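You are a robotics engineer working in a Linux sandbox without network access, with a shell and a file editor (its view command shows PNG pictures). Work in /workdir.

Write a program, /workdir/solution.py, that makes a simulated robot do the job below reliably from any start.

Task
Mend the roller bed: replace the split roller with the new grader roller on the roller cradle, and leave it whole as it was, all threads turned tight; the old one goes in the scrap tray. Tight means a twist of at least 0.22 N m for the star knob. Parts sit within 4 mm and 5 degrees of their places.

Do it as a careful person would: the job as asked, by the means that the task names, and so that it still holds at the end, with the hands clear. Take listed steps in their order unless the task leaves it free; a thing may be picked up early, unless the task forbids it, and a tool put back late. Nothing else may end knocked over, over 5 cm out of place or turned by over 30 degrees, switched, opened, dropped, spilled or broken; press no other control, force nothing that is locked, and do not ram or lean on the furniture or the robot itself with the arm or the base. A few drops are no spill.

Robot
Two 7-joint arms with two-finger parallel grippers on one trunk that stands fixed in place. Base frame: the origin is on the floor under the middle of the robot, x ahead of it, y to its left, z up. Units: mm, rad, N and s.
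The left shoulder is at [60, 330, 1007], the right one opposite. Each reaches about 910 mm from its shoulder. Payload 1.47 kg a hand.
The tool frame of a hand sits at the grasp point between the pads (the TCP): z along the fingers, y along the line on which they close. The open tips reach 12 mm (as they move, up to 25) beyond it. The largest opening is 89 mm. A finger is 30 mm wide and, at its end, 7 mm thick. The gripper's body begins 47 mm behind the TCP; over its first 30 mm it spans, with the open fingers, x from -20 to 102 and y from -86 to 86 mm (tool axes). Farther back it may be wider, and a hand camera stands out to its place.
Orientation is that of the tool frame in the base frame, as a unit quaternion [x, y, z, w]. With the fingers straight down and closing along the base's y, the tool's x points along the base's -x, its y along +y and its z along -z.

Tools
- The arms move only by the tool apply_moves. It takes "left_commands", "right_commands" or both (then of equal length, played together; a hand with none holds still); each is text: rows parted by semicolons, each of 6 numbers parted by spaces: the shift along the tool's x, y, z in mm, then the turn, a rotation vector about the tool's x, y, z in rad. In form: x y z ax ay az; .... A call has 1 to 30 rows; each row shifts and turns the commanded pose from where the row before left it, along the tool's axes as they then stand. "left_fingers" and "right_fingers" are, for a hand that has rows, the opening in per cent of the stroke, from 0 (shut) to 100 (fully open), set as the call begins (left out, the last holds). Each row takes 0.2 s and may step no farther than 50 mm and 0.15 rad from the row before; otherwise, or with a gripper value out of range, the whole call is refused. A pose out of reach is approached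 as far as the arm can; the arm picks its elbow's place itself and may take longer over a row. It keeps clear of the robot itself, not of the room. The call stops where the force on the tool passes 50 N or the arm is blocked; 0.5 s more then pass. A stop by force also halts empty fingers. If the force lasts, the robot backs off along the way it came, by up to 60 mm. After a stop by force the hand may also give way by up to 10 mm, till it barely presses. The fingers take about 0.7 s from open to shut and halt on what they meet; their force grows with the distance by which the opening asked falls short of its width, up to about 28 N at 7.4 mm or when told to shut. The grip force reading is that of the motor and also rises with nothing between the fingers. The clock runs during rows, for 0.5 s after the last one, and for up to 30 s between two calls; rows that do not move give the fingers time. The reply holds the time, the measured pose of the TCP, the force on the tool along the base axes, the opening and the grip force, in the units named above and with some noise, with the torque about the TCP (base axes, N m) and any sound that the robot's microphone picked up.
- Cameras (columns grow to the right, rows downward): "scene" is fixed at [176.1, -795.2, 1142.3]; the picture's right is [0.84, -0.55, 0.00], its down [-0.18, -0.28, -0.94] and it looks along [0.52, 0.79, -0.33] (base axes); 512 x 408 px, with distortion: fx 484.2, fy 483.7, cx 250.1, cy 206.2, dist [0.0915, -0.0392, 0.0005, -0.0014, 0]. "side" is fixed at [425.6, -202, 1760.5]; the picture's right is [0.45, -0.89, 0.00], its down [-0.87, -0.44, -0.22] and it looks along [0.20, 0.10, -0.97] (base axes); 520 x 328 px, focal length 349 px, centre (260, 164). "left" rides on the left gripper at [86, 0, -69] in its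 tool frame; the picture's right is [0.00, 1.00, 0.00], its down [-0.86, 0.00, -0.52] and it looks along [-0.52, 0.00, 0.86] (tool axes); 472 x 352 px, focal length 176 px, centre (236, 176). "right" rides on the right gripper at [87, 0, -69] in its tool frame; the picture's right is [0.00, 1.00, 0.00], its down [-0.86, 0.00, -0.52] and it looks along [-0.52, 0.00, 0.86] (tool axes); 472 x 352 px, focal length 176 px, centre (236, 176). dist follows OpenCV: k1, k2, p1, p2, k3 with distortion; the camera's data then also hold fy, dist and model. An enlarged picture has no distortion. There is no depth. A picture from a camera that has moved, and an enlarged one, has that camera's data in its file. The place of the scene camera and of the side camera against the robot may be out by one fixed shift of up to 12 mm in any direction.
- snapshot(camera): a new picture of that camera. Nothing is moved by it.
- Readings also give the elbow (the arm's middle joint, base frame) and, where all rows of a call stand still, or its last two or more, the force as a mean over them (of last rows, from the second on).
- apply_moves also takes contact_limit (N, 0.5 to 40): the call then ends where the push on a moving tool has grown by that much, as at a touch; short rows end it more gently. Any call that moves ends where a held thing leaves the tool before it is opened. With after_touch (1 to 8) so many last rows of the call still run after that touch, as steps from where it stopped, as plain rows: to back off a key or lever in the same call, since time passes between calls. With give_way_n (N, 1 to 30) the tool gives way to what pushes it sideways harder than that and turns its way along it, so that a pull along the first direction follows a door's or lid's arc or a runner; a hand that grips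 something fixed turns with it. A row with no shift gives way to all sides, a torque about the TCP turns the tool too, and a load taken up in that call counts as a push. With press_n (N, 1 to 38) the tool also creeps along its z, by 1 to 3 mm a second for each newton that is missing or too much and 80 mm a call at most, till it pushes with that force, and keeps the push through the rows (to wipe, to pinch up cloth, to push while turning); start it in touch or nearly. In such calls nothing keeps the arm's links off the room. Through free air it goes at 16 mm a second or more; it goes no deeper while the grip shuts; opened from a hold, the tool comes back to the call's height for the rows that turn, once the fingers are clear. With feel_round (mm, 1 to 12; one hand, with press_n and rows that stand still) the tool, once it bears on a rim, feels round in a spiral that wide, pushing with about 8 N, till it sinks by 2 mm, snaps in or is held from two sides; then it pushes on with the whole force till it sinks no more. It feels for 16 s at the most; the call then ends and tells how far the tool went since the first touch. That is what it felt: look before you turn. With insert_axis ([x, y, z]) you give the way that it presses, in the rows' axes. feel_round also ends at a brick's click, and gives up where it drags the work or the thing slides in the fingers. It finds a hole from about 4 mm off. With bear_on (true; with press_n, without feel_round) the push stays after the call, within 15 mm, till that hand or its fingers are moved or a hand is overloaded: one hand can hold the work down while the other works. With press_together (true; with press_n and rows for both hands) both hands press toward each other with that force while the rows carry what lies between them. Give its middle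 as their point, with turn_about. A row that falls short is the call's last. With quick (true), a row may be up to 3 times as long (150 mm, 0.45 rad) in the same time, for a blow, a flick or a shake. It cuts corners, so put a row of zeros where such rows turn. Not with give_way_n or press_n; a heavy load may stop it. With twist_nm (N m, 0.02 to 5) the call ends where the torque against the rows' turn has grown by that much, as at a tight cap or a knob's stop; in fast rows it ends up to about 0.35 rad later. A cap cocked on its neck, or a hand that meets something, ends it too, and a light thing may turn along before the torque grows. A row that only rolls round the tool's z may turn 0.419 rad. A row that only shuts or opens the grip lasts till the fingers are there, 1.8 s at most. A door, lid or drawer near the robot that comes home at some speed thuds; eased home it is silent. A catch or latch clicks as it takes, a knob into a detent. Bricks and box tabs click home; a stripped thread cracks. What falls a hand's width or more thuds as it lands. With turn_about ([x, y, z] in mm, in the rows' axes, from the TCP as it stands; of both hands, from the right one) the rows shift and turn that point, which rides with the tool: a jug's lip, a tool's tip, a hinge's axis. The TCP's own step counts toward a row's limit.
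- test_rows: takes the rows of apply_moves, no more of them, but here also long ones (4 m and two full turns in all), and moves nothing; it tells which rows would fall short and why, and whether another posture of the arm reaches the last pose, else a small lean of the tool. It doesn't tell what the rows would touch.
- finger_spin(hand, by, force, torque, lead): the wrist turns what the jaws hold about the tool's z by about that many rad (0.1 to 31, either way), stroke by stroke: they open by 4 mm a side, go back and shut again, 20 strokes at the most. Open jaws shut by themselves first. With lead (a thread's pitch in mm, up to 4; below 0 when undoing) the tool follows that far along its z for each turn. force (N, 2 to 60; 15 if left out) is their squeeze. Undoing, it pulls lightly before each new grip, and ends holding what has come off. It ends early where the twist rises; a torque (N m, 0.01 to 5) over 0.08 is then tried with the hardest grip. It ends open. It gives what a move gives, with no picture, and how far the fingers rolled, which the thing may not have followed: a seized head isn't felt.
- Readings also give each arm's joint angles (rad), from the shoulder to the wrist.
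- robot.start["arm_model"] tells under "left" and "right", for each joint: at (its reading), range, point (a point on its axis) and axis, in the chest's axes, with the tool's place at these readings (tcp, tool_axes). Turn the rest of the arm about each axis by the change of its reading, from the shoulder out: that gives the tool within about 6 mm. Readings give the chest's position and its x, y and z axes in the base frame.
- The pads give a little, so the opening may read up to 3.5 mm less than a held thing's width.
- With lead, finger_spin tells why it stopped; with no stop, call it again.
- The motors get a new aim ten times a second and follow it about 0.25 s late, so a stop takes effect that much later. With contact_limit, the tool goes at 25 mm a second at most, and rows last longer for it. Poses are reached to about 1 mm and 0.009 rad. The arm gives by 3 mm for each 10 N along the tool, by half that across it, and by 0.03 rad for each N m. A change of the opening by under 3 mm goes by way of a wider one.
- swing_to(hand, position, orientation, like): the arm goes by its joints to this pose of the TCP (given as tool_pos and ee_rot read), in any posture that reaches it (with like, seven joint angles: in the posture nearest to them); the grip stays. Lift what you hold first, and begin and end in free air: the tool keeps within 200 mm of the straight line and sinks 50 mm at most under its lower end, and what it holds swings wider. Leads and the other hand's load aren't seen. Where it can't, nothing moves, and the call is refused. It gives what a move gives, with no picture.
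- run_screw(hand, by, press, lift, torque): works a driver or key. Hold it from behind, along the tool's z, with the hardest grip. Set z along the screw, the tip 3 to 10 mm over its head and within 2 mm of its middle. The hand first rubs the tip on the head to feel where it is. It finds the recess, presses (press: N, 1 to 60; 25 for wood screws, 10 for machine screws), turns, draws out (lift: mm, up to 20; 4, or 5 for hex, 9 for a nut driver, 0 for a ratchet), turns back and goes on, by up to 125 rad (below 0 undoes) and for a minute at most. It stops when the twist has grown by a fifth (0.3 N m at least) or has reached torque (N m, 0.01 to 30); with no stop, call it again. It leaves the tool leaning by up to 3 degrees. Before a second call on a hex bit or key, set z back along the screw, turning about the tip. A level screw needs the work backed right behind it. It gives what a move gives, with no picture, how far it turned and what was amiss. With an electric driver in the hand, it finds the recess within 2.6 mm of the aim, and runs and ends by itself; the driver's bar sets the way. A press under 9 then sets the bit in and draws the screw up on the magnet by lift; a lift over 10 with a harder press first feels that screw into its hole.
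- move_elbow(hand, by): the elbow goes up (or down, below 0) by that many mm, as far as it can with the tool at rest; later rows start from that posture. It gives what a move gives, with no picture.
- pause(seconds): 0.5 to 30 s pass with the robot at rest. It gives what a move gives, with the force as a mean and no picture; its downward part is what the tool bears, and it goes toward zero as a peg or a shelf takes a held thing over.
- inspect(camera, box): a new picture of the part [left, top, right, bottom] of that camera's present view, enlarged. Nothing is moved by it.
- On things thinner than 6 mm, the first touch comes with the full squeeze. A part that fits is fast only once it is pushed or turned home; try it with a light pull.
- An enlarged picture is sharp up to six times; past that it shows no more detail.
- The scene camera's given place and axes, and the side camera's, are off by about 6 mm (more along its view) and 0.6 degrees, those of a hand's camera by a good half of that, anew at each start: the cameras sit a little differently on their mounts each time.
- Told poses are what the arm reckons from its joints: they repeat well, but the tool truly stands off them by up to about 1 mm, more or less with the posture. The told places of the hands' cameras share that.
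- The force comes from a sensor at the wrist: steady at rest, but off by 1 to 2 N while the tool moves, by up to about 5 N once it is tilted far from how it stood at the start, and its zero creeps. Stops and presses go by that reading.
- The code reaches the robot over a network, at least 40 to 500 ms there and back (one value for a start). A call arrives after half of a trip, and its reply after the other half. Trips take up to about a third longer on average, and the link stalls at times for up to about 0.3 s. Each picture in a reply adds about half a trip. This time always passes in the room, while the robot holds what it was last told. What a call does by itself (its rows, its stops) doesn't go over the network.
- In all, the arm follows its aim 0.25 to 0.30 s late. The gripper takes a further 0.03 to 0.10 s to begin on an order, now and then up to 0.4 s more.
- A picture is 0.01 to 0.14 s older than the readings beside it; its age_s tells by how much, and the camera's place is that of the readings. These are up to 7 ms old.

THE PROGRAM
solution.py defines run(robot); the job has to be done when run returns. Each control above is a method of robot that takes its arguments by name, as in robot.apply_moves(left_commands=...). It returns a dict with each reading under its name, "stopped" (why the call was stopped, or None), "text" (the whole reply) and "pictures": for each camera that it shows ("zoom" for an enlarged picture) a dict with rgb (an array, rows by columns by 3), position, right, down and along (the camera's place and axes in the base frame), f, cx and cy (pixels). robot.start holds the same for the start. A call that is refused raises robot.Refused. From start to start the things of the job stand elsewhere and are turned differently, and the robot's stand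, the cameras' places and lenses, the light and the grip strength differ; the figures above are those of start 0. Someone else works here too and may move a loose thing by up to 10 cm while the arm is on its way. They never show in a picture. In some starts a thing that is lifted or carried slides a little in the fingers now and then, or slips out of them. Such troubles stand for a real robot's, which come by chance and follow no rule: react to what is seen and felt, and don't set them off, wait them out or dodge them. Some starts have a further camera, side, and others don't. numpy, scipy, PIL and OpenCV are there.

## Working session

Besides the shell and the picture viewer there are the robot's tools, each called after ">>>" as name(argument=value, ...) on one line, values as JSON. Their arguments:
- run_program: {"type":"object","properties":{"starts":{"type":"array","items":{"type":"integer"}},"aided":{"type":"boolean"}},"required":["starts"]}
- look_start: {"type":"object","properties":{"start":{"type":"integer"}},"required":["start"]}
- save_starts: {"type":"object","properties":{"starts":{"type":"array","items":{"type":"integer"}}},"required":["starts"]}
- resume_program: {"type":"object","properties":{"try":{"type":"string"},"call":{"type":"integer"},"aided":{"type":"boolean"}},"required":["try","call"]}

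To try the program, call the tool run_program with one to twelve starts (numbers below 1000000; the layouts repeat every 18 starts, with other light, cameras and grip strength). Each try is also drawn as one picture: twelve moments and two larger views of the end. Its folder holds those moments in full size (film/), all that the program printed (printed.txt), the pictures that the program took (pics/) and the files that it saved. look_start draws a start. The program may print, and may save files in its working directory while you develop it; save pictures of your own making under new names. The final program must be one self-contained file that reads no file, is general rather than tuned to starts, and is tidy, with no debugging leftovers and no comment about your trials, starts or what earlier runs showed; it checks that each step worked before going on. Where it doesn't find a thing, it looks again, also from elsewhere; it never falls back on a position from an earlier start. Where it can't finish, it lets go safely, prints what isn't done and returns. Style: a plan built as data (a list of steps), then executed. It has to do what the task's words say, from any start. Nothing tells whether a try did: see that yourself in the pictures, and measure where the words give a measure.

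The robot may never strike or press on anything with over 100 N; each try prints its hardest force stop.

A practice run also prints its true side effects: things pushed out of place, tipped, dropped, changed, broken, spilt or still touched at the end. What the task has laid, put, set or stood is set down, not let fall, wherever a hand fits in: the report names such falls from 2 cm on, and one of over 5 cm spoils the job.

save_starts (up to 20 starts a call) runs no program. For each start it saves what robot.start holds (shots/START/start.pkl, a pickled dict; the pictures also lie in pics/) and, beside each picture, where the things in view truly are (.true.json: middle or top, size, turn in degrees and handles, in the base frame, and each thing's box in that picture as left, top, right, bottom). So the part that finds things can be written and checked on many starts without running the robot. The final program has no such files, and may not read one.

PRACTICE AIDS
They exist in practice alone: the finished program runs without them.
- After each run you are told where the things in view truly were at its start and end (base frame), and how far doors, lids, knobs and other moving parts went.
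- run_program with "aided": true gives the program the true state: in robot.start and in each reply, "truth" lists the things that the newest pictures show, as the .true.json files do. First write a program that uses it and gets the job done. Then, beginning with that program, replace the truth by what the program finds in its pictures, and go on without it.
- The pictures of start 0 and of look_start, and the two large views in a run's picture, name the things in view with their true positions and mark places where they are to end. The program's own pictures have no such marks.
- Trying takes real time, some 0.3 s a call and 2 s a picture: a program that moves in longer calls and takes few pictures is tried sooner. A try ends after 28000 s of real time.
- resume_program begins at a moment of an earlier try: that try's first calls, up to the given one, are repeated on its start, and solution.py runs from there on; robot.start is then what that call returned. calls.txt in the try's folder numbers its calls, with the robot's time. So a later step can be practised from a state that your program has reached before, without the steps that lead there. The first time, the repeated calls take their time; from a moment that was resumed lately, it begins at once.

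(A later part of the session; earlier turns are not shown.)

```bash
cd /workdir; ls; ls runs; cat lib1.py; cat main.py
```

```text
kin.py
lib0.py
lib1.py
main.py
pics
runs
shots
solution.py
start0
view
vis0.py
002_start0
003_start0
004_start0
005_start0
006_start14
007_start14
008_start0
008_start14
009_start10
009_start11
009_start14
009_start2
009_start5
009_start7
import numpy as np, cv2, pickle, math
from scipy.spatial.transform import Rotation as Rot
UP=np.array([0.,0.,1.])
def Rz(a): return Rot.from_rotvec([0,0,a]).as_matrix()
def Ry(a): return Rot.from_rotvec([0,a,0]).as_matrix()
def Rx(a): return Rot.from_rotvec([a,0,0]).as_matrix()
def wrap(a): return (a+np.pi)%(2*np.pi)-np.pi
FLIP=np.diag([1.,-1.,-1.])
def attitude(yaw,lean=0.,roll=0.): return Rz(yaw)@Rx(roll)@Ry(-lean)@FLIP
def angles(R):
    yaw,roll,pitch=Rot.from_matrix(R@FLIP).as_euler('ZXY'); return np.array([yaw,-pitch,roll])
np.set_printoptions(suppress=True,precision=2,linewidth=200)
def turn_between(A,B): return Rot.from_matrix(A.T@B).as_rotvec()
class Hand:
    def __init__(s,robot,side):
        s.r=robot;s.h=side;s.sign=1 if side=='left' else -1
        s.sh=np.array([60,330.*s.sign,1007]);s.take(robot.start);s.sync()
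    def sync(s): s.cp=s.p.copy();s.cR=s.R.copy()
    def take(s,r):
        s.last=r;h=s.h
        s.p=np.array(r[h+'_tool_pos'],float);s.R=Rot.from_quat(r[h+'_ee_rot']).as_matrix()
        s.F=np.array(r.get(h+'_mean force',r[h+'_force']));s.M=np.array(r[h+'_moment']);s.op=r[h+'_opening'];s.q=r[h+'_joint angles']
        return r
    def stretch(s,p,R):
        z=R[:,2];c=p-246.8*z-s.sh;a=c@z
        return math.hypot(a,np.linalg.norm(c-a*z)-76)
    def radial(s,p): return math.atan2(p[1]-s.sh[1],p[0]-s.sh[0])
    def play(s,poses,fingers=None,still=0,wait=0,**kw):
        poses=[(s.cp,s.cR)]*wait+list(poses)
        poses+=[poses[-1] if poses else (s.cp,s.cR)]*still
        for k in range(0,len(poses),30):
            part=[(s.cp,s.cR)]+poses[k:k+30]
            rows=[np.r_[a[1].T@(b[0]-a[0]),turn_between(a[1],b[1])] for a,b in zip(part,part[1:])]
            a={s.h+'_commands':';'.join(' '.join('%.5f'%v for v in r) for r in rows)}
            if fingers is not None: a[s.h+'_fingers']=float(np.clip(fingers/0.888,0,100))
            r=s.take(s.r.apply_moves(**a,**kw))
            if r['stopped']:
                way=[(a[0]+(b[0]-a[0])*t,a[1]@Rot.from_rotvec(row[3:]*t).as_matrix()) for a,b,row in zip(part,part[1:],rows) for t in np.linspace(0,1,21)]
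                s.cp,s.cR=min(way,key=lambda w:np.sum((w[0]-s.p)**2)+1e4*np.sum(turn_between(w[1],s.R)**2))
                return r['stopped']
            s.cp,s.cR=part[-1]
    def go(s,p,ang=None,step=45,astep=0.14,**kw):
        p=np.array(p,float);a0=angles(s.cR)
        rad=s.radial(s.cp);a0[0]=rad+s.sign*s.q[6]+wrap(a0[0]-rad-s.sign*s.q[6])
        a1=a0.copy() if ang is None else np.array(list(ang)+[0]*(3-len(ang)),float)
        if ang is not None: a1[0]=s.radial(p)+wrap(a1[0]-s.radial(p))
        n=int(max(1,np.ceil(np.linalg.norm(p-s.cp)/step),np.ceil(np.linalg.norm(a1-a0)*1.05/astep)))
        return s.play([(s.cp+(p-s.cp)*t,attitude(*(a0+(a1-a0)*t))) for t in np.arange(1,n+1)/n],**kw)
    def arrive(s,p,ang=None,tol=0.7,**kw):
        ang=angles(s.cR) if ang is None else ang
        stop=s.go(p,ang,still=1,**kw)
        for k in range(3):
            if stop: return stop
            s.sync()
            if np.linalg.norm(s.p-p)<tol and np.linalg.norm(turn_between(s.R,attitude(*ang)))<0.006: return
            if k<2: stop=s.go(p,ang)
    def shift(s,d,step=45,**kw):
        d=np.array(d,float);n=int(max(1,np.ceil(np.linalg.norm(d)/step)))
        return s.play([(s.cp+d*t,s.cR) for t in np.arange(1,n+1)/n],**kw)
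    def grip(s,w,still=1): return s.play([],fingers=w,still=still)
    def swivel(s,C,by,rise,astep,**kw):
        n=int(np.ceil(abs(by)/astep))
        return s.play([(C+Rz(by*t)@(s.cp-C)+UP*rise*t,Rz(by*t)@s.cR) for t in np.arange(1,n+1)/n],**kw)
    def show(s,tag='',depth=0):
        l=s.last;h=s.h
        print(tag,'t',l['clock'],'p',np.round(s.p+s.R[:,2]*depth,1),'e',np.round(s.p-s.cp,1),'ang',np.round(np.degrees(angles(s.R)),1),'F',s.F,'M',s.M,'op',s.op,'ff',l[h+'_finger_force'],'q4',s.q[3],'q7',s.q[6],(l['stopped'] or '')[:110],*[(k,v) for k,v in l.items() if 'sound' in k or 'hear' in k])
def proj(c,P):
    d=np.atleast_2d(P)-c['position']; z=d@c['along']
    return np.stack([c['cx']+c['f']*(d@c['right'])/z,c['cy']+c['f']*(d@c['down'])/z],-1)
def zoom(robot,cam,c,P,w,h=None):
    H,W=c['rgb'].shape[:2]
    u,v=proj(c,P)[0]; h=h or w*0.75
    u=np.clip(u,w/2,W-w/2);v=np.clip(v,h/2,H-h/2)
    return robot.inspect(camera=cam,box=[int(u-w/2),int(v-h/2),int(u+w/2),int(v+h/2)])
def tr(r,names=('star knob','keeper bar')):
    return [(t['name'],t.get('centre'),t['yaw'],t.get('tilt')) for t in r.get('truth',[]) if t['name'] in names]
def look(robot,cam,*zs,names=('star knob','keeper bar')):
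    r=robot.snapshot(camera=cam);print(tr(r,names));c=r['pictures'][cam]
    for P,w in zs: zoom(robot,cam,c,P,w)
D=np.radians
class Lost(Exception): pass
def things(robot,name,cam='side'):
    return [t for t in robot.snapshot(camera=cam)['truth'] if t['name']==name and 'centre' in t]
def tcp(C,ang,depth): return np.array(C,float)-depth*attitude(*ang)[:,2]
def half_range(H,C,lean,lim=636):
    rad=H.radial(C);best=0
    for b in range(10,151,5):
        if max(H.stretch(tcp(C+UP*10,(rad+k*D(b),lean),16),attitude(rad+k*D(b),lean)) for k in(-1,1))>lim: break
        best=b
    return D(best)
def knob_plan(H,C):
    return max(((D(l),half_range(H,C,D(l))) for l in (0,15,20,25,30)),key=lambda a:a[1]-0.8*a[0])
def chk(H,stop,w):
    if stop: H.show('!!stop')
    if H.op<w-4:
        H.show('LOST');print(H.last['text'][-400:]);H.r.pause(seconds=2);look(H.r,H.h,names=('star knob','keeper bar','split roller','grader roller'));raise Lost()
def carry(H,p,ang,w,fine=False,**kw):
    stop=H.arrive(p,ang,**kw) if fine else H.go(p,ang,**kw);chk(H,stop,w)
def touch(H,dist,limit=4):
    stop=H.shift([0,0,-dist],step=2.5,contact_limit=limit);return stop
def undo(robot,H,C,park):
    C=np.array(C,float);lean,half=knob_plan(H,C);rad=H.radial(C);print('undo',H.h,np.degrees([lean,half]))
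    a0=(rad-half,lean)
    H.arrive(tcp(C+UP*40,a0,16),a0,fingers=50,tol=3);H.go(tcp(C,a0,16),a0,step=15,still=1)
    turned=0
    while True:
        H.sync();H.go(tcp(C,a0,16),a0,fingers=0,still=2)
        rise=1.25*half/np.pi
        kw=dict(astep=0.41) if lean==0 else dict(astep=0.3,quick=True)
        H.swivel(C,2*half,rise,**kw);C[2]+=rise;turned+=2*half
        if turned>5.6*2*np.pi:
            z0=H.p[2];H.shift([0,0,4],step=2,still=1);H.show(' pull %.2f turns'%(turned/2/np.pi),16)
            if H.p[2]-z0>2.5: break
            H.shift([0,0,-4])
        H.swivel(C,-2*half,0,0.41,quick=lean>0,wait=1,still=1,fingers=46)
    carry(H,H.cp+UP*12,None,35)
    a=(H.radial(park),lean)
    carry(H,tcp([park[0],park[1],850],a,16),a,35)
    carry(H,tcp([park[0],park[1],764],a,16),a,35,step=30)
    touch(H,12);H.show(' set',16);H.grip(50);H.shift([0,0,100])
    return lean,half
def redo(robot,H,C,park,lean,half):
    C=np.array(C,float)
    t=min(things(robot,'star knob',H.h),key=lambda t:np.linalg.norm(np.array(t['centre'][:2])-park[:2]));print(t)
    P=np.array(t['centre'][:2]+[758.5]);a=(H.radial(P),lean)
    H.arrive(tcp(P+UP*60,a,16),a,fingers=50,tol=3);H.arrive(tcp(P,a,16),a,step=25);H.grip(0);H.show(' knob gripped',16)
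    rad=H.radial(C);a0=(rad+half,lean)
    carry(H,H.cp+UP*90,None,35)
    carry(H,tcp(C+UP*16,a0,16),a0,35,fine=True)
    print(tr(robot.snapshot(camera=H.h)))
    touch(H,14,4);H.show(' on stud',16)
    look(robot,H.h,(C,160))
    C[2]=(H.cp+16*H.cR[:,2])[2]-1
    H.shift([0,0,-1])
    for i in range(30):
        if i: H.sync();H.go(tcp(C,a0,16),a0,fingers=0,still=2)
        M0=H.M[2]
        drop=1.25*half/np.pi
        if C[2]-drop<830.5 or i==0:
            stop=H.swivel(C,-2*half,-drop,0.14,twist_nm=0.3)
        else: stop=H.swivel(C,-2*half,-drop,0.41 if lean==0 else 0.3,quick=lean>0,twist_nm=0.3)
        C[2]-=drop;H.show(' stroke %d M0 %.2f'%(i,M0),16)
        if stop:
            for k in range(6):
                H.swivel(C,-0.02,0,0.02,still=2);H.show('   more',16)
            H.grip(46,3);H.show(' open');break
        if i<2:
            H.shift([0,0,4],step=2,still=1);H.show(' pull',16);H.shift([0,0,-4])
            print(tr(robot.snapshot(camera=H.h)))
        H.swivel(C,2*half,0,0.41,quick=lean>0,wait=1,still=1,fingers=46)
    H.shift([0,0,70]);print(tr(robot.snapshot(camera=H.h)))
def bar_tcp(B,ang):
    R=attitude(*ang);lean=ang[1]
    corner=np.array([0,0,25.]) if lean==0 else np.array([-15.,0,25])
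    depth=9 if lean==0 else 16
    return np.array(B)+UP*(10-depth)-R@corner
def bar_plan(H,B):
    yaw=-H.sign*np.pi/2
    for roll in range(0,9):
        for l in (0,30,35,40):
            a=(yaw,D(l),-H.sign*D(roll))
            if H.stretch(bar_tcp(B+UP*35,a),attitude(*a))<(640 if roll==0 else 645): return a
def bar_off(robot,H,B,park):
    B=np.array(B,float);a=bar_plan(H,B);print('bar',H.h,np.degrees(a))
    H.go(bar_tcp(B+UP*60,a)-[20,0,0],a,fingers=24);H.arrive(bar_tcp(B+UP*22,a),a)
    H.go(bar_tcp(B,a),a,step=4,contact_limit=6);H.show(' at bar')
    H.grip(0);H.show(' shut')
    for k in range(3):
        stop=H.shift([0,0,12],step=4,contact_limit=18);chk(H,stop,16)
    look(robot,H.h,(B+UP*40,200))
    b=(0,a[1],0)
    carry(H,H.cp+[-20,0,10],None,16)
    carry(H,bar_tcp([park[0],park[1],850],b),b,16)
    carry(H,bar_tcp([park[0],park[1],756],b),b,16,step=30)
    touch(H,12);H.show(' set');H.grip(28);H.shift([0,0,100])
    return a
def bar_on(robot,H,B,park,a):
    B=np.array(B,float)
    t=min(things(robot,'keeper bar',H.h),key=lambda t:np.linalg.norm(np.array(t['centre'][:2])-park[:2]));print(t)
    P=np.array(t['centre'],float);b=(wrap(2*D(t['yaw']))/2,a[1],0)
    H.arrive(bar_tcp(P+UP*60,b),b,fingers=28,tol=3);H.arrive(bar_tcp(P,b),b,step=25);H.grip(0);H.show(' bar gripped')
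    carry(H,H.cp+UP*100,None,16)
    carry(H,bar_tcp(B+[-20,0,46],a),a,16)
    carry(H,bar_tcp(B+UP*34,a),a,16,fine=True)
    look(robot,H.h,(B+UP*40,200))
    touch(H,38,6);H.show(' bar down; want %.1f'%bar_tcp(B,a)[2])
    H.grip(24);H.shift([0,0,25],step=10);H.shift([-20,0,45]);print(tr(robot.snapshot(camera=H.h)))
def roller_lean(H,*spots):
    for l in range(0,41,5):
        if all(H.stretch(tcp(np.array(P)+UP*70,(y,D(l)),8),attitude(y,D(l)))<636 for P,y in spots): return D(l)
def run(robot):
    L=Hand(robot,'left');R=Hand(robot,'right')
    T=robot.start['truth'];K=sorted(t['centre'] for t in T if t['name']=='star knob')
    O=np.array([(K[0][0]+K[1][0])/2,K[0][1],740.]);print(O)
    far=L if O[1]>=0 else R
    def rest(H): H.go([400,H.sign*290,1050],(H.radial([400,H.sign*290]),0))
    rest(L);rest(R)
    near=R if O[1]<60 else L
    pk=[O+[-125,-330,0] if near is R else O+[-128,60,0],O+[-128,-40,0]]
    if near is R: pk[0]=O+[-60,-450,0]
    pb=[O+[0,-180,0],O+[0,-228,0]]
    k0=undo(robot,near,O+[-78,0,88.5],pk[0])
    if near is not far: rest(near)
    k1=undo(robot,far,O+[78,0,88.5],pk[1])
    if near is not far: rest(far)
    a0=bar_off(robot,near,O+[-78,0,60],pb[0])
    if near is not far: rest(near)
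    a1=bar_off(robot,far,O+[78,0,60],pb[1])
    if far is L: rest(L)
    S=O+[0,-30,45];H=R
    lean=roller_lean(H,(S,0),(O+[0,-340,30],0));a=(0,lean);print('split',np.degrees(lean))
    H.arrive(tcp(S+UP*70,a,8),a,fingers=42,tol=3);H.arrive(tcp(S,a,8),a,step=15);H.grip(0);H.show(' roller');w=H.op
    carry(H,H.cp+UP*70,None,w,step=15);look(robot,H.h,(S+UP*70,230),names=('split roller','scrap tray'))
    carry(H,tcp(O+[0,-340,115],a,8),a,w)
    P=np.array(things(robot,'scrap tray',H.h)[0]['centre'],float);print(P)
    carry(H,tcp([P[0],P[1],820],a,8),a,w);carry(H,tcp([P[0],P[1],776],a,8),a,w,step=15)
    touch(H,14);H.show(' set',8);H.grip(45);H.shift([0,0,120]);rest(R)
    H=L
    def new():
        t=max(things(robot,'grader roller',H.h),key=lambda t:t['centre'][1]);print(t)
        return np.array(t['centre'],float),D(t['yaw']+90)
    P,y=new();lean=roller_lean(H,(S,0),(P,y));a=(y,lean)
    H.go(tcp(P+UP*90,a,8),a,fingers=50)
    P,y=new();lean=roller_lean(H,(S,0),(P,y));a=(y,lean)
    H.arrive(tcp(P+UP*60,a,8),a,fingers=50,tol=3);H.arrive(tcp(P,a,8),a,step=15);H.grip(0);H.show(' roller');w=H.op
    carry(H,H.cp+UP*75,None,w,step=15);a=(0,lean)
    carry(H,tcp(S+UP*75,a,8),a,w);carry(H,tcp(S+UP*16,a,8),a,w,step=15,fine=True)
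    look(robot,H.h,(S+UP*20,300),names=('grader roller',))
    touch(H,20,6);H.show(' set',8);H.grip(40);H.shift([0,0,110],step=25);look(robot,H.h,names=('grader roller',))
    if far is R: rest(L)
    far.go(tcp(pb[1]+UP*130,(0,0.5),0),(0,0.5));bar_on(robot,far,O+[78,0,60],pb[1],a1)
    if near is not far: rest(far)
    near.go(tcp(pb[0]+UP*130,(0,0.5),0),(0,0.5));bar_on(robot,near,O+[-78,0,60],pb[0],a0)
    if near is not far: rest(near)
    far.go(tcp(pk[1]+UP*150,(0,0.5),0),(0,0.5));redo(robot,far,O+[78,0,88.5],pk[1],*k1)
    if near is not far: rest(far)
    near.go(tcp(pk[0]+UP*150,(0,0.5),0),(0,0.5));redo(robot,near,O+[-78,0,88.5],pk[0],*k0)
    rest(near)
```

```bash
cd /workdir; cut -c1-260 runs/009_start14/printed.txt | grep -v stroke | head -120; ls runs/009_start14 runs/009_start14/film
```

```text
[670.   0. 740.]
undo right [  0. 150.]
 pull 5.83 turns t 75.2 p [592.    0.  836.2] e [ 0.   0.  -3.6] ang [-177.8   -0.     0. ] F [ 2.8  2.2 -7. ] M [ 0.06 -0.08 -0.02] op 35.7 ff 27.6 q4 1.457 q7 -2.346 
 pull 6.67 turns t 86.0 p [591.4  -0.2 841. ] e [-0.6 -0.1  0.2] ang [-178.2   -0.1    0.2] F [ 0.1  0.1 -0.4] M [-0.02  0.    0.  ] op 35.7 ff 27.9 q4 1.456 q7 -2.344 
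 set t 95.7 p [ 610.  -450.2  758.7] e [ 0.  -0.2 -0. ] ang [-12.4   0.1  -0.1] F [-0.1 -0.1  0.3] M [0.01 0.01 0.  ] op 35.7 ff 27.4 q4 1.85 q7 0.012 stopped in row 5 (right hand): the force on the tool changed by as much as was asked; the commanded pose now 
undo left [30. 60.]
 pull 5.67 turns t 207.2 p [747.4  -0.5 836.5] e [-0.6 -0.5 -3.1] ang [34.3 30.1 -0.1] F [-2.   1.3 -8.1] M [-0.04 -0.11 -0.02] op 35.7 ff 27.2 q4 0.85 q7 1.115 
 pull 6.00 turns t 214.9 p [747.9   0.2 838.4] e [-0.1  0.1 -1.7] ang [34.3 30.2  0.3] F [ 2.8  0.1 -1.9] M [-0.06 -0.3  -0.04] op 35.1 ff 28.0 q4 0.831 q7 1.119 
 pull 6.33 turns t 222.5 p [748.1  -0.2 840.8] e [ 0.1 -0.2  0.4] ang [34.3 29.8 -0.1] F [-0.5  0.4 -1.4] M [-0.04 -0.19 -0.02] op 36.0 ff 27.9 q4 0.833 q7 1.121 
 set t 228.9 p [542.6 -39.4 758.9] e [ 0.6  0.6 -0. ] ang [-37.4  30.   -0.1] F [ 1.8  0.5 -0.1] M [-0.11  0.13 -0.08] op 36.0 ff 27.2 q4 2.152 q7 -0.274 stopped in row 5 (left hand): the force on the tool changed by as much as was asked; the commanded pose no
bar right [90.  0.  0.]
 at bar t 240.0 p [591.9  -0.1 826.7] e [-0.1 -0.1  0.7] ang [90.   0.4  0.1] F [ 0.4  0.1 -0.3] M [-0.01  0.06 -0.01] op 24.4 ff 0.1 q4 1.496 q7 -0.864 
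 shut t 241.0 p [591.9  -0.1 826.7] e [-0.1 -0.1  0.7] ang [90.   0.4  0.2] F [ 0.52  0.17 -0.02] M [-0.05  0.09 -0.01] op 15.9 ff 28.0 q4 1.494 q7 -0.864 
[('keeper bar', [592.0, 0.0, 836.0], -90.0, 0), ('keeper bar', [748.0, 0.0, 800.0], -90.0, 0), ('star knob', [610.0, -450.0, 752.0], -43.0, 0), ('star knob', [543.0, -39.0, 752.0], -41.0, 0)]
 set t 252.0 p [ 671.1 -179.6  776.6] e [1.1 0.4 0. ] ang [0.2 0.1 0.3] F [ 0.5  0.1 -2.2] M [-0.03  0.04 -0.01] op 15.9 ff 28.3 q4 1.506 q7 0.253 stopped in row 5 (right hand): the force on the tool changed by as much as was asked; the commanded pose now l
bar left [-90.  35.  -0.]
 at bar t 265.8 p [747.6   1.5 822.5] e [-0.4 -0.6 -0.6] ang [-90.2  34.9   0.2] F [2.  0.4 0.6] M [ 0.04  0.26 -0.2 ] op 23.5 ff 0.1 q4 0.735 q7 -1.602 
 shut t 266.8 p [747.7   1.4 822.9] e [-0.3 -0.7 -0.2] ang [-90.1  34.9   0.4] F [ 2.   -0.25  0.96] M [ 0.24  0.22 -0.16] op 15.9 ff 27.7 q4 0.738 q7 -1.604 
[('keeper bar', [671.0, -180.0, 750.0], -180.0, 0), ('keeper bar', [748.0, 0.0, 837.0], -90.0, 1), ('star knob', [610.0, -450.0, 752.0], -43.0, 0), ('star knob', [543.0, -39.0, 752.0], -41.0, 0)]
 set t 278.8 p [ 667.7 -220.5  772.9] e [-0.2  7.5  0.1] ang [-2.7 35.5 -0.1] F [ 0.2  0.7 -1. ] M [-0.08  0.02 -0.04] op 15.9 ff 28.1 q4 0.407 q7 0.88 stopped in row 5 (left hand): the force on the tool changed by as much as was asked; the commanded pose now 
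split 0.0
 roller t 295.1 p [669.8 -30.4 793.3] e [-0.5  0.4  0.2] ang [-0.  -0.2  0.1] F [0.67 0.54 0.25] M [-0.13  0.5   0.07] op 29.6 ff 28.0 q4 1.143 q7 0.51 
[('split roller', [670.0, -31.0, 855.0], -90.0, 0), ('scrap tray', None, -90.0, None), ('scrap tray', [670.0, -340.0, 760.0], -90.0, 0)]
[ 670. -340.  760.]
 set t 304.7 p [ 670.5 -340.1  768.9] e [ 0.5 -0.1  0. ] ang [-0.  -0.2  0. ] F [ 0.6  0.2 -1.8] M [-0.02  0.09 -0.01] op 29.6 ff 27.6 q4 1.602 q7 0.01 stopped in row 6 (right hand): the force on the tool changed by as much as was asked; the commanded pose now
{'name': 'grader roller', 'centre': [636.0, 204.0, 785.0], 'size': [50.0, 176.0, 50.0], 'yaw': -84.0, 'tilt': 11, 'foot_top_z': [756.0, 815.0]}
{'name': 'grader roller', 'centre': [636.0, 204.0, 785.0], 'size': [50.0, 176.0, 50.0], 'yaw': -84.0, 'tilt': 11, 'foot_top_z': [756.0, 815.0]}
 roller t 320.0 p [636.  203.6 792.6] e [0.  0.1 0. ] ang [6.  4.9 0.1] F [ 0.11  0.29 -0.27] M [-0.05  0.02  0.  ] op 29.6 ff 27.4 q4 1.761 q7 0.826 
[('grader roller', [670.0, 90.0, 785.0], -90.0, 0), ('grader roller', [670.0, 31.0, 785.0], -90.0, 33), ('grader roller', [665.0, -14.0, 804.0], -90.0, 10), ('grader roller', [670.0, -90.0, 785.0], -90.0, 0)]
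 set t 328.9 p [665.1 -16.5 798. ] e [-0.6 -2.3 -0. ] ang [-0.   5.2 -0.9] F [ 0.3 -0.5 -2.1] M [-0.03  0.03 -0.02] op 29.6 ff 27.7 q4 1.091 q7 1.011 stopped in row 6 (left hand): the force on the tool changed by as much as was asked; the commanded pose now li
[('grader roller', [670.0, 90.0, 785.0], -90.0, 0), ('grader roller', [671.0, 31.0, 785.0], -90.0, 34), ('grader roller', [664.0, -17.0, 797.0], -91.0, 12), ('grader roller', [670.0, -90.0, 785.0], -90.0, 0)]
{'name': 'keeper bar', 'centre': [669.0, -221.0, 750.0], 'size': [250.0, 16.0, 20.0], 'yaw': -3.0, 'tilt': 0, 'foot_top_z': [740.0, 760.0]}
 bar gripped t 336.2 p [662.4 -39.2 789.1] e [  8.6   4.9 -15.3] ang [ 2.6 19.3  1.5] F [-1.84  3.88  0.16] M [-0.06 -0.08  0.15] op 32.8 ff 26.8 q4 1.309 q7 1.251 
[('keeper bar', [671.0, -180.0, 750.0], -180.0, 0), ('keeper bar', [669.0, -221.0, 750.0], -3.0, 0), ('star knob', [610.0, -450.0, 752.0], -43.0, 0), ('star knob', [543.0, -39.0, 752.0], -41.0, 0)]
 bar down; want 823.1 t 346.2 p [748.6   2.8 829. ] e [0.9 0.7 0. ] ang [-90.1  35.1   0. ] F [ 2.1 -0.3  0.9] M [ 0.13  0.24 -0.19] op 33.6 ff 26.6 q4 0.686 q7 -1.04 stopped in row 16 (left hand): the force on the tool changed by as much as was asked; the com
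[('keeper bar', [671.0, -180.0, 750.0], -180.0, 0), ('keeper bar', [669.0, -221.0, 750.0], -3.0, 0), ('star knob', [610.0, -450.0, 752.0], -43.0, 0), ('star knob', [543.0, -39.0, 752.0], -41.0, 0)]
{'name': 'keeper bar', 'centre': [671.0, -180.0, 750.0], 'size': [250.0, 16.0, 20.0], 'yaw': -180.0, 'tilt': 0, 'foot_top_z': [740.0, 760.0]}
 bar gripped t 360.4 p [ 671.5 -179.9  775.4] e [0.  0.2 0.1] ang [-0.1 -0.3  0.1] F [ 0.49  0.43 -0.06] M [-0.03 -0.06  0.  ] op 15.9 ff 27.9 q4 1.491 q7 0.363 
[('keeper bar', [593.0, 0.0, 834.0], -90.0, 0), ('keeper bar', [669.0, -221.0, 750.0], -3.0, 0), ('star knob', [610.0, -450.0, 752.0], -43.0, 0), ('star knob', [543.0, -39.0, 752.0], -41.0, 0)]
 bar down; want 826.0 t 371.8 p [592.6  -0.  825.2] e [0.2 0.4 3.5] ang [90.  -0.1 -0.2] F [0.5 0.5 3.3] M [-0.22  0.16  0.  ] op 15.9 ff 28.2 q4 1.484 q7 -0.759 
[('keeper bar', [593.0, 0.0, 800.0], -90.0, 0), ('keeper bar', [669.0, -221.0, 750.0], -3.0, 0), ('star knob', [610.0, -450.0, 752.0], -43.0, 0), ('star knob', [543.0, -39.0, 752.0], -41.0, 0)]
{'name': 'star knob', 'centre': [543.0, -39.0, 752.0], 'size': [36.0, 36.0, 25.0], 'yaw': -41.0, 'tilt': 0, 'foot_top_z': [740.0, 765.0]}
 knob gripped t 387.8 p [543.3 -39.1 758.3] e [ 0.   0.  -0.1] ang [-37.4  30.2  -0.3] F [ 1.44  0.14 -0.72] M [-0.07  0.09 -0.03] op 0.0 ff 21.3 q4 2.005 q7 1.084 
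LOST t 388.8 p [537.  -33.7 862.7] e [0.  0.5 0.5] ang [-37.4  30.2  -0.3] F [ 1.5  0.2 -0.8] M [-0.07  0.11 -0.05] op 0.0 ff 21.4 q4 2.04 q7 0.944 
0.001, 0.0]
right_force: [0.5, 0.4, -0.1]
right_moment: [-0.05, 0.09, -0.02]
right_opening: 23.5
right_finger_force: 0.0
right_joint angles: [-0.33, -0.506, 0.356, 2.244, 0.173, 1.379, -0.164]
right_elbow: [-28.1, -281.1, 1287.0]
left joints allow a turn about the tool's z of: [4.014, -2.094]
chest position: [-0.1, 0.2, 1007.0]
chest axes: [[1.0, 0.0, 0.0], [0.0, 1.0, -0.0001], [0.0, 0.0001, 1.0]]
[('grader roller', [670.0, 90.0, 785.0], -90.0, 0), ('grader roller', [671.0, 30.0, 785.0], -90.0, 11), ('grader roller', [843.0, -39.0, 25.0], -89.0, 39), ('grader roller', [671.0, -91.0, 785.0], -90.0, 2), ('keeper bar', [592.0, -1.0, 800.0], -90.0, 0), ('ke
Traceback (most recent call last):
  File "solution.py", line 235, in run
    far.go(tcp(pk[1]+UP*150,(0,0.5),0),(0,0.5));redo(robot,far,O+[78,0,88.5],pk[1],*k1)
                                                ~~~~^^^^^^^^^^^^^^^^^^^^^^^^^^^^^^^^^^^
  File "solution.py", line 128, in redo
    carry(H,H.cp+UP*90,None,35)
    ~~~~~^^^^^^^^^^^^^^^^^^^^^^
  File "solution.py", line 98, in carry
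    stop=H.arrive(p,ang,**kw) if fine else H.go(p,ang,**kw);chk(H,stop,w)
                                                            ~~~^^^^^^^^^^
  File "solution.py", line 96, in chk
    H.show('LOST');print(H.last['text'][-400:]);H.r.pause(seconds=2);look(H.r,H.h,names=('star knob','keeper bar','split roller','grader roller'));raise Lost()
                                                                                                                                                   ^^^^^^^^^^^^
<run_path>.Lost
runs/009_start14:
calls.txt
film
film.png
pics
printed.txt
solution.py

runs/009_start14/film:
00_0s.png
01_25s.png
02_48s.png
03_75s.png
04_98s.png
05_117s.png
06_149s.png
07_176s.png
08_219s.png
09_270s.png
10_319s.png
11_392s.png
```

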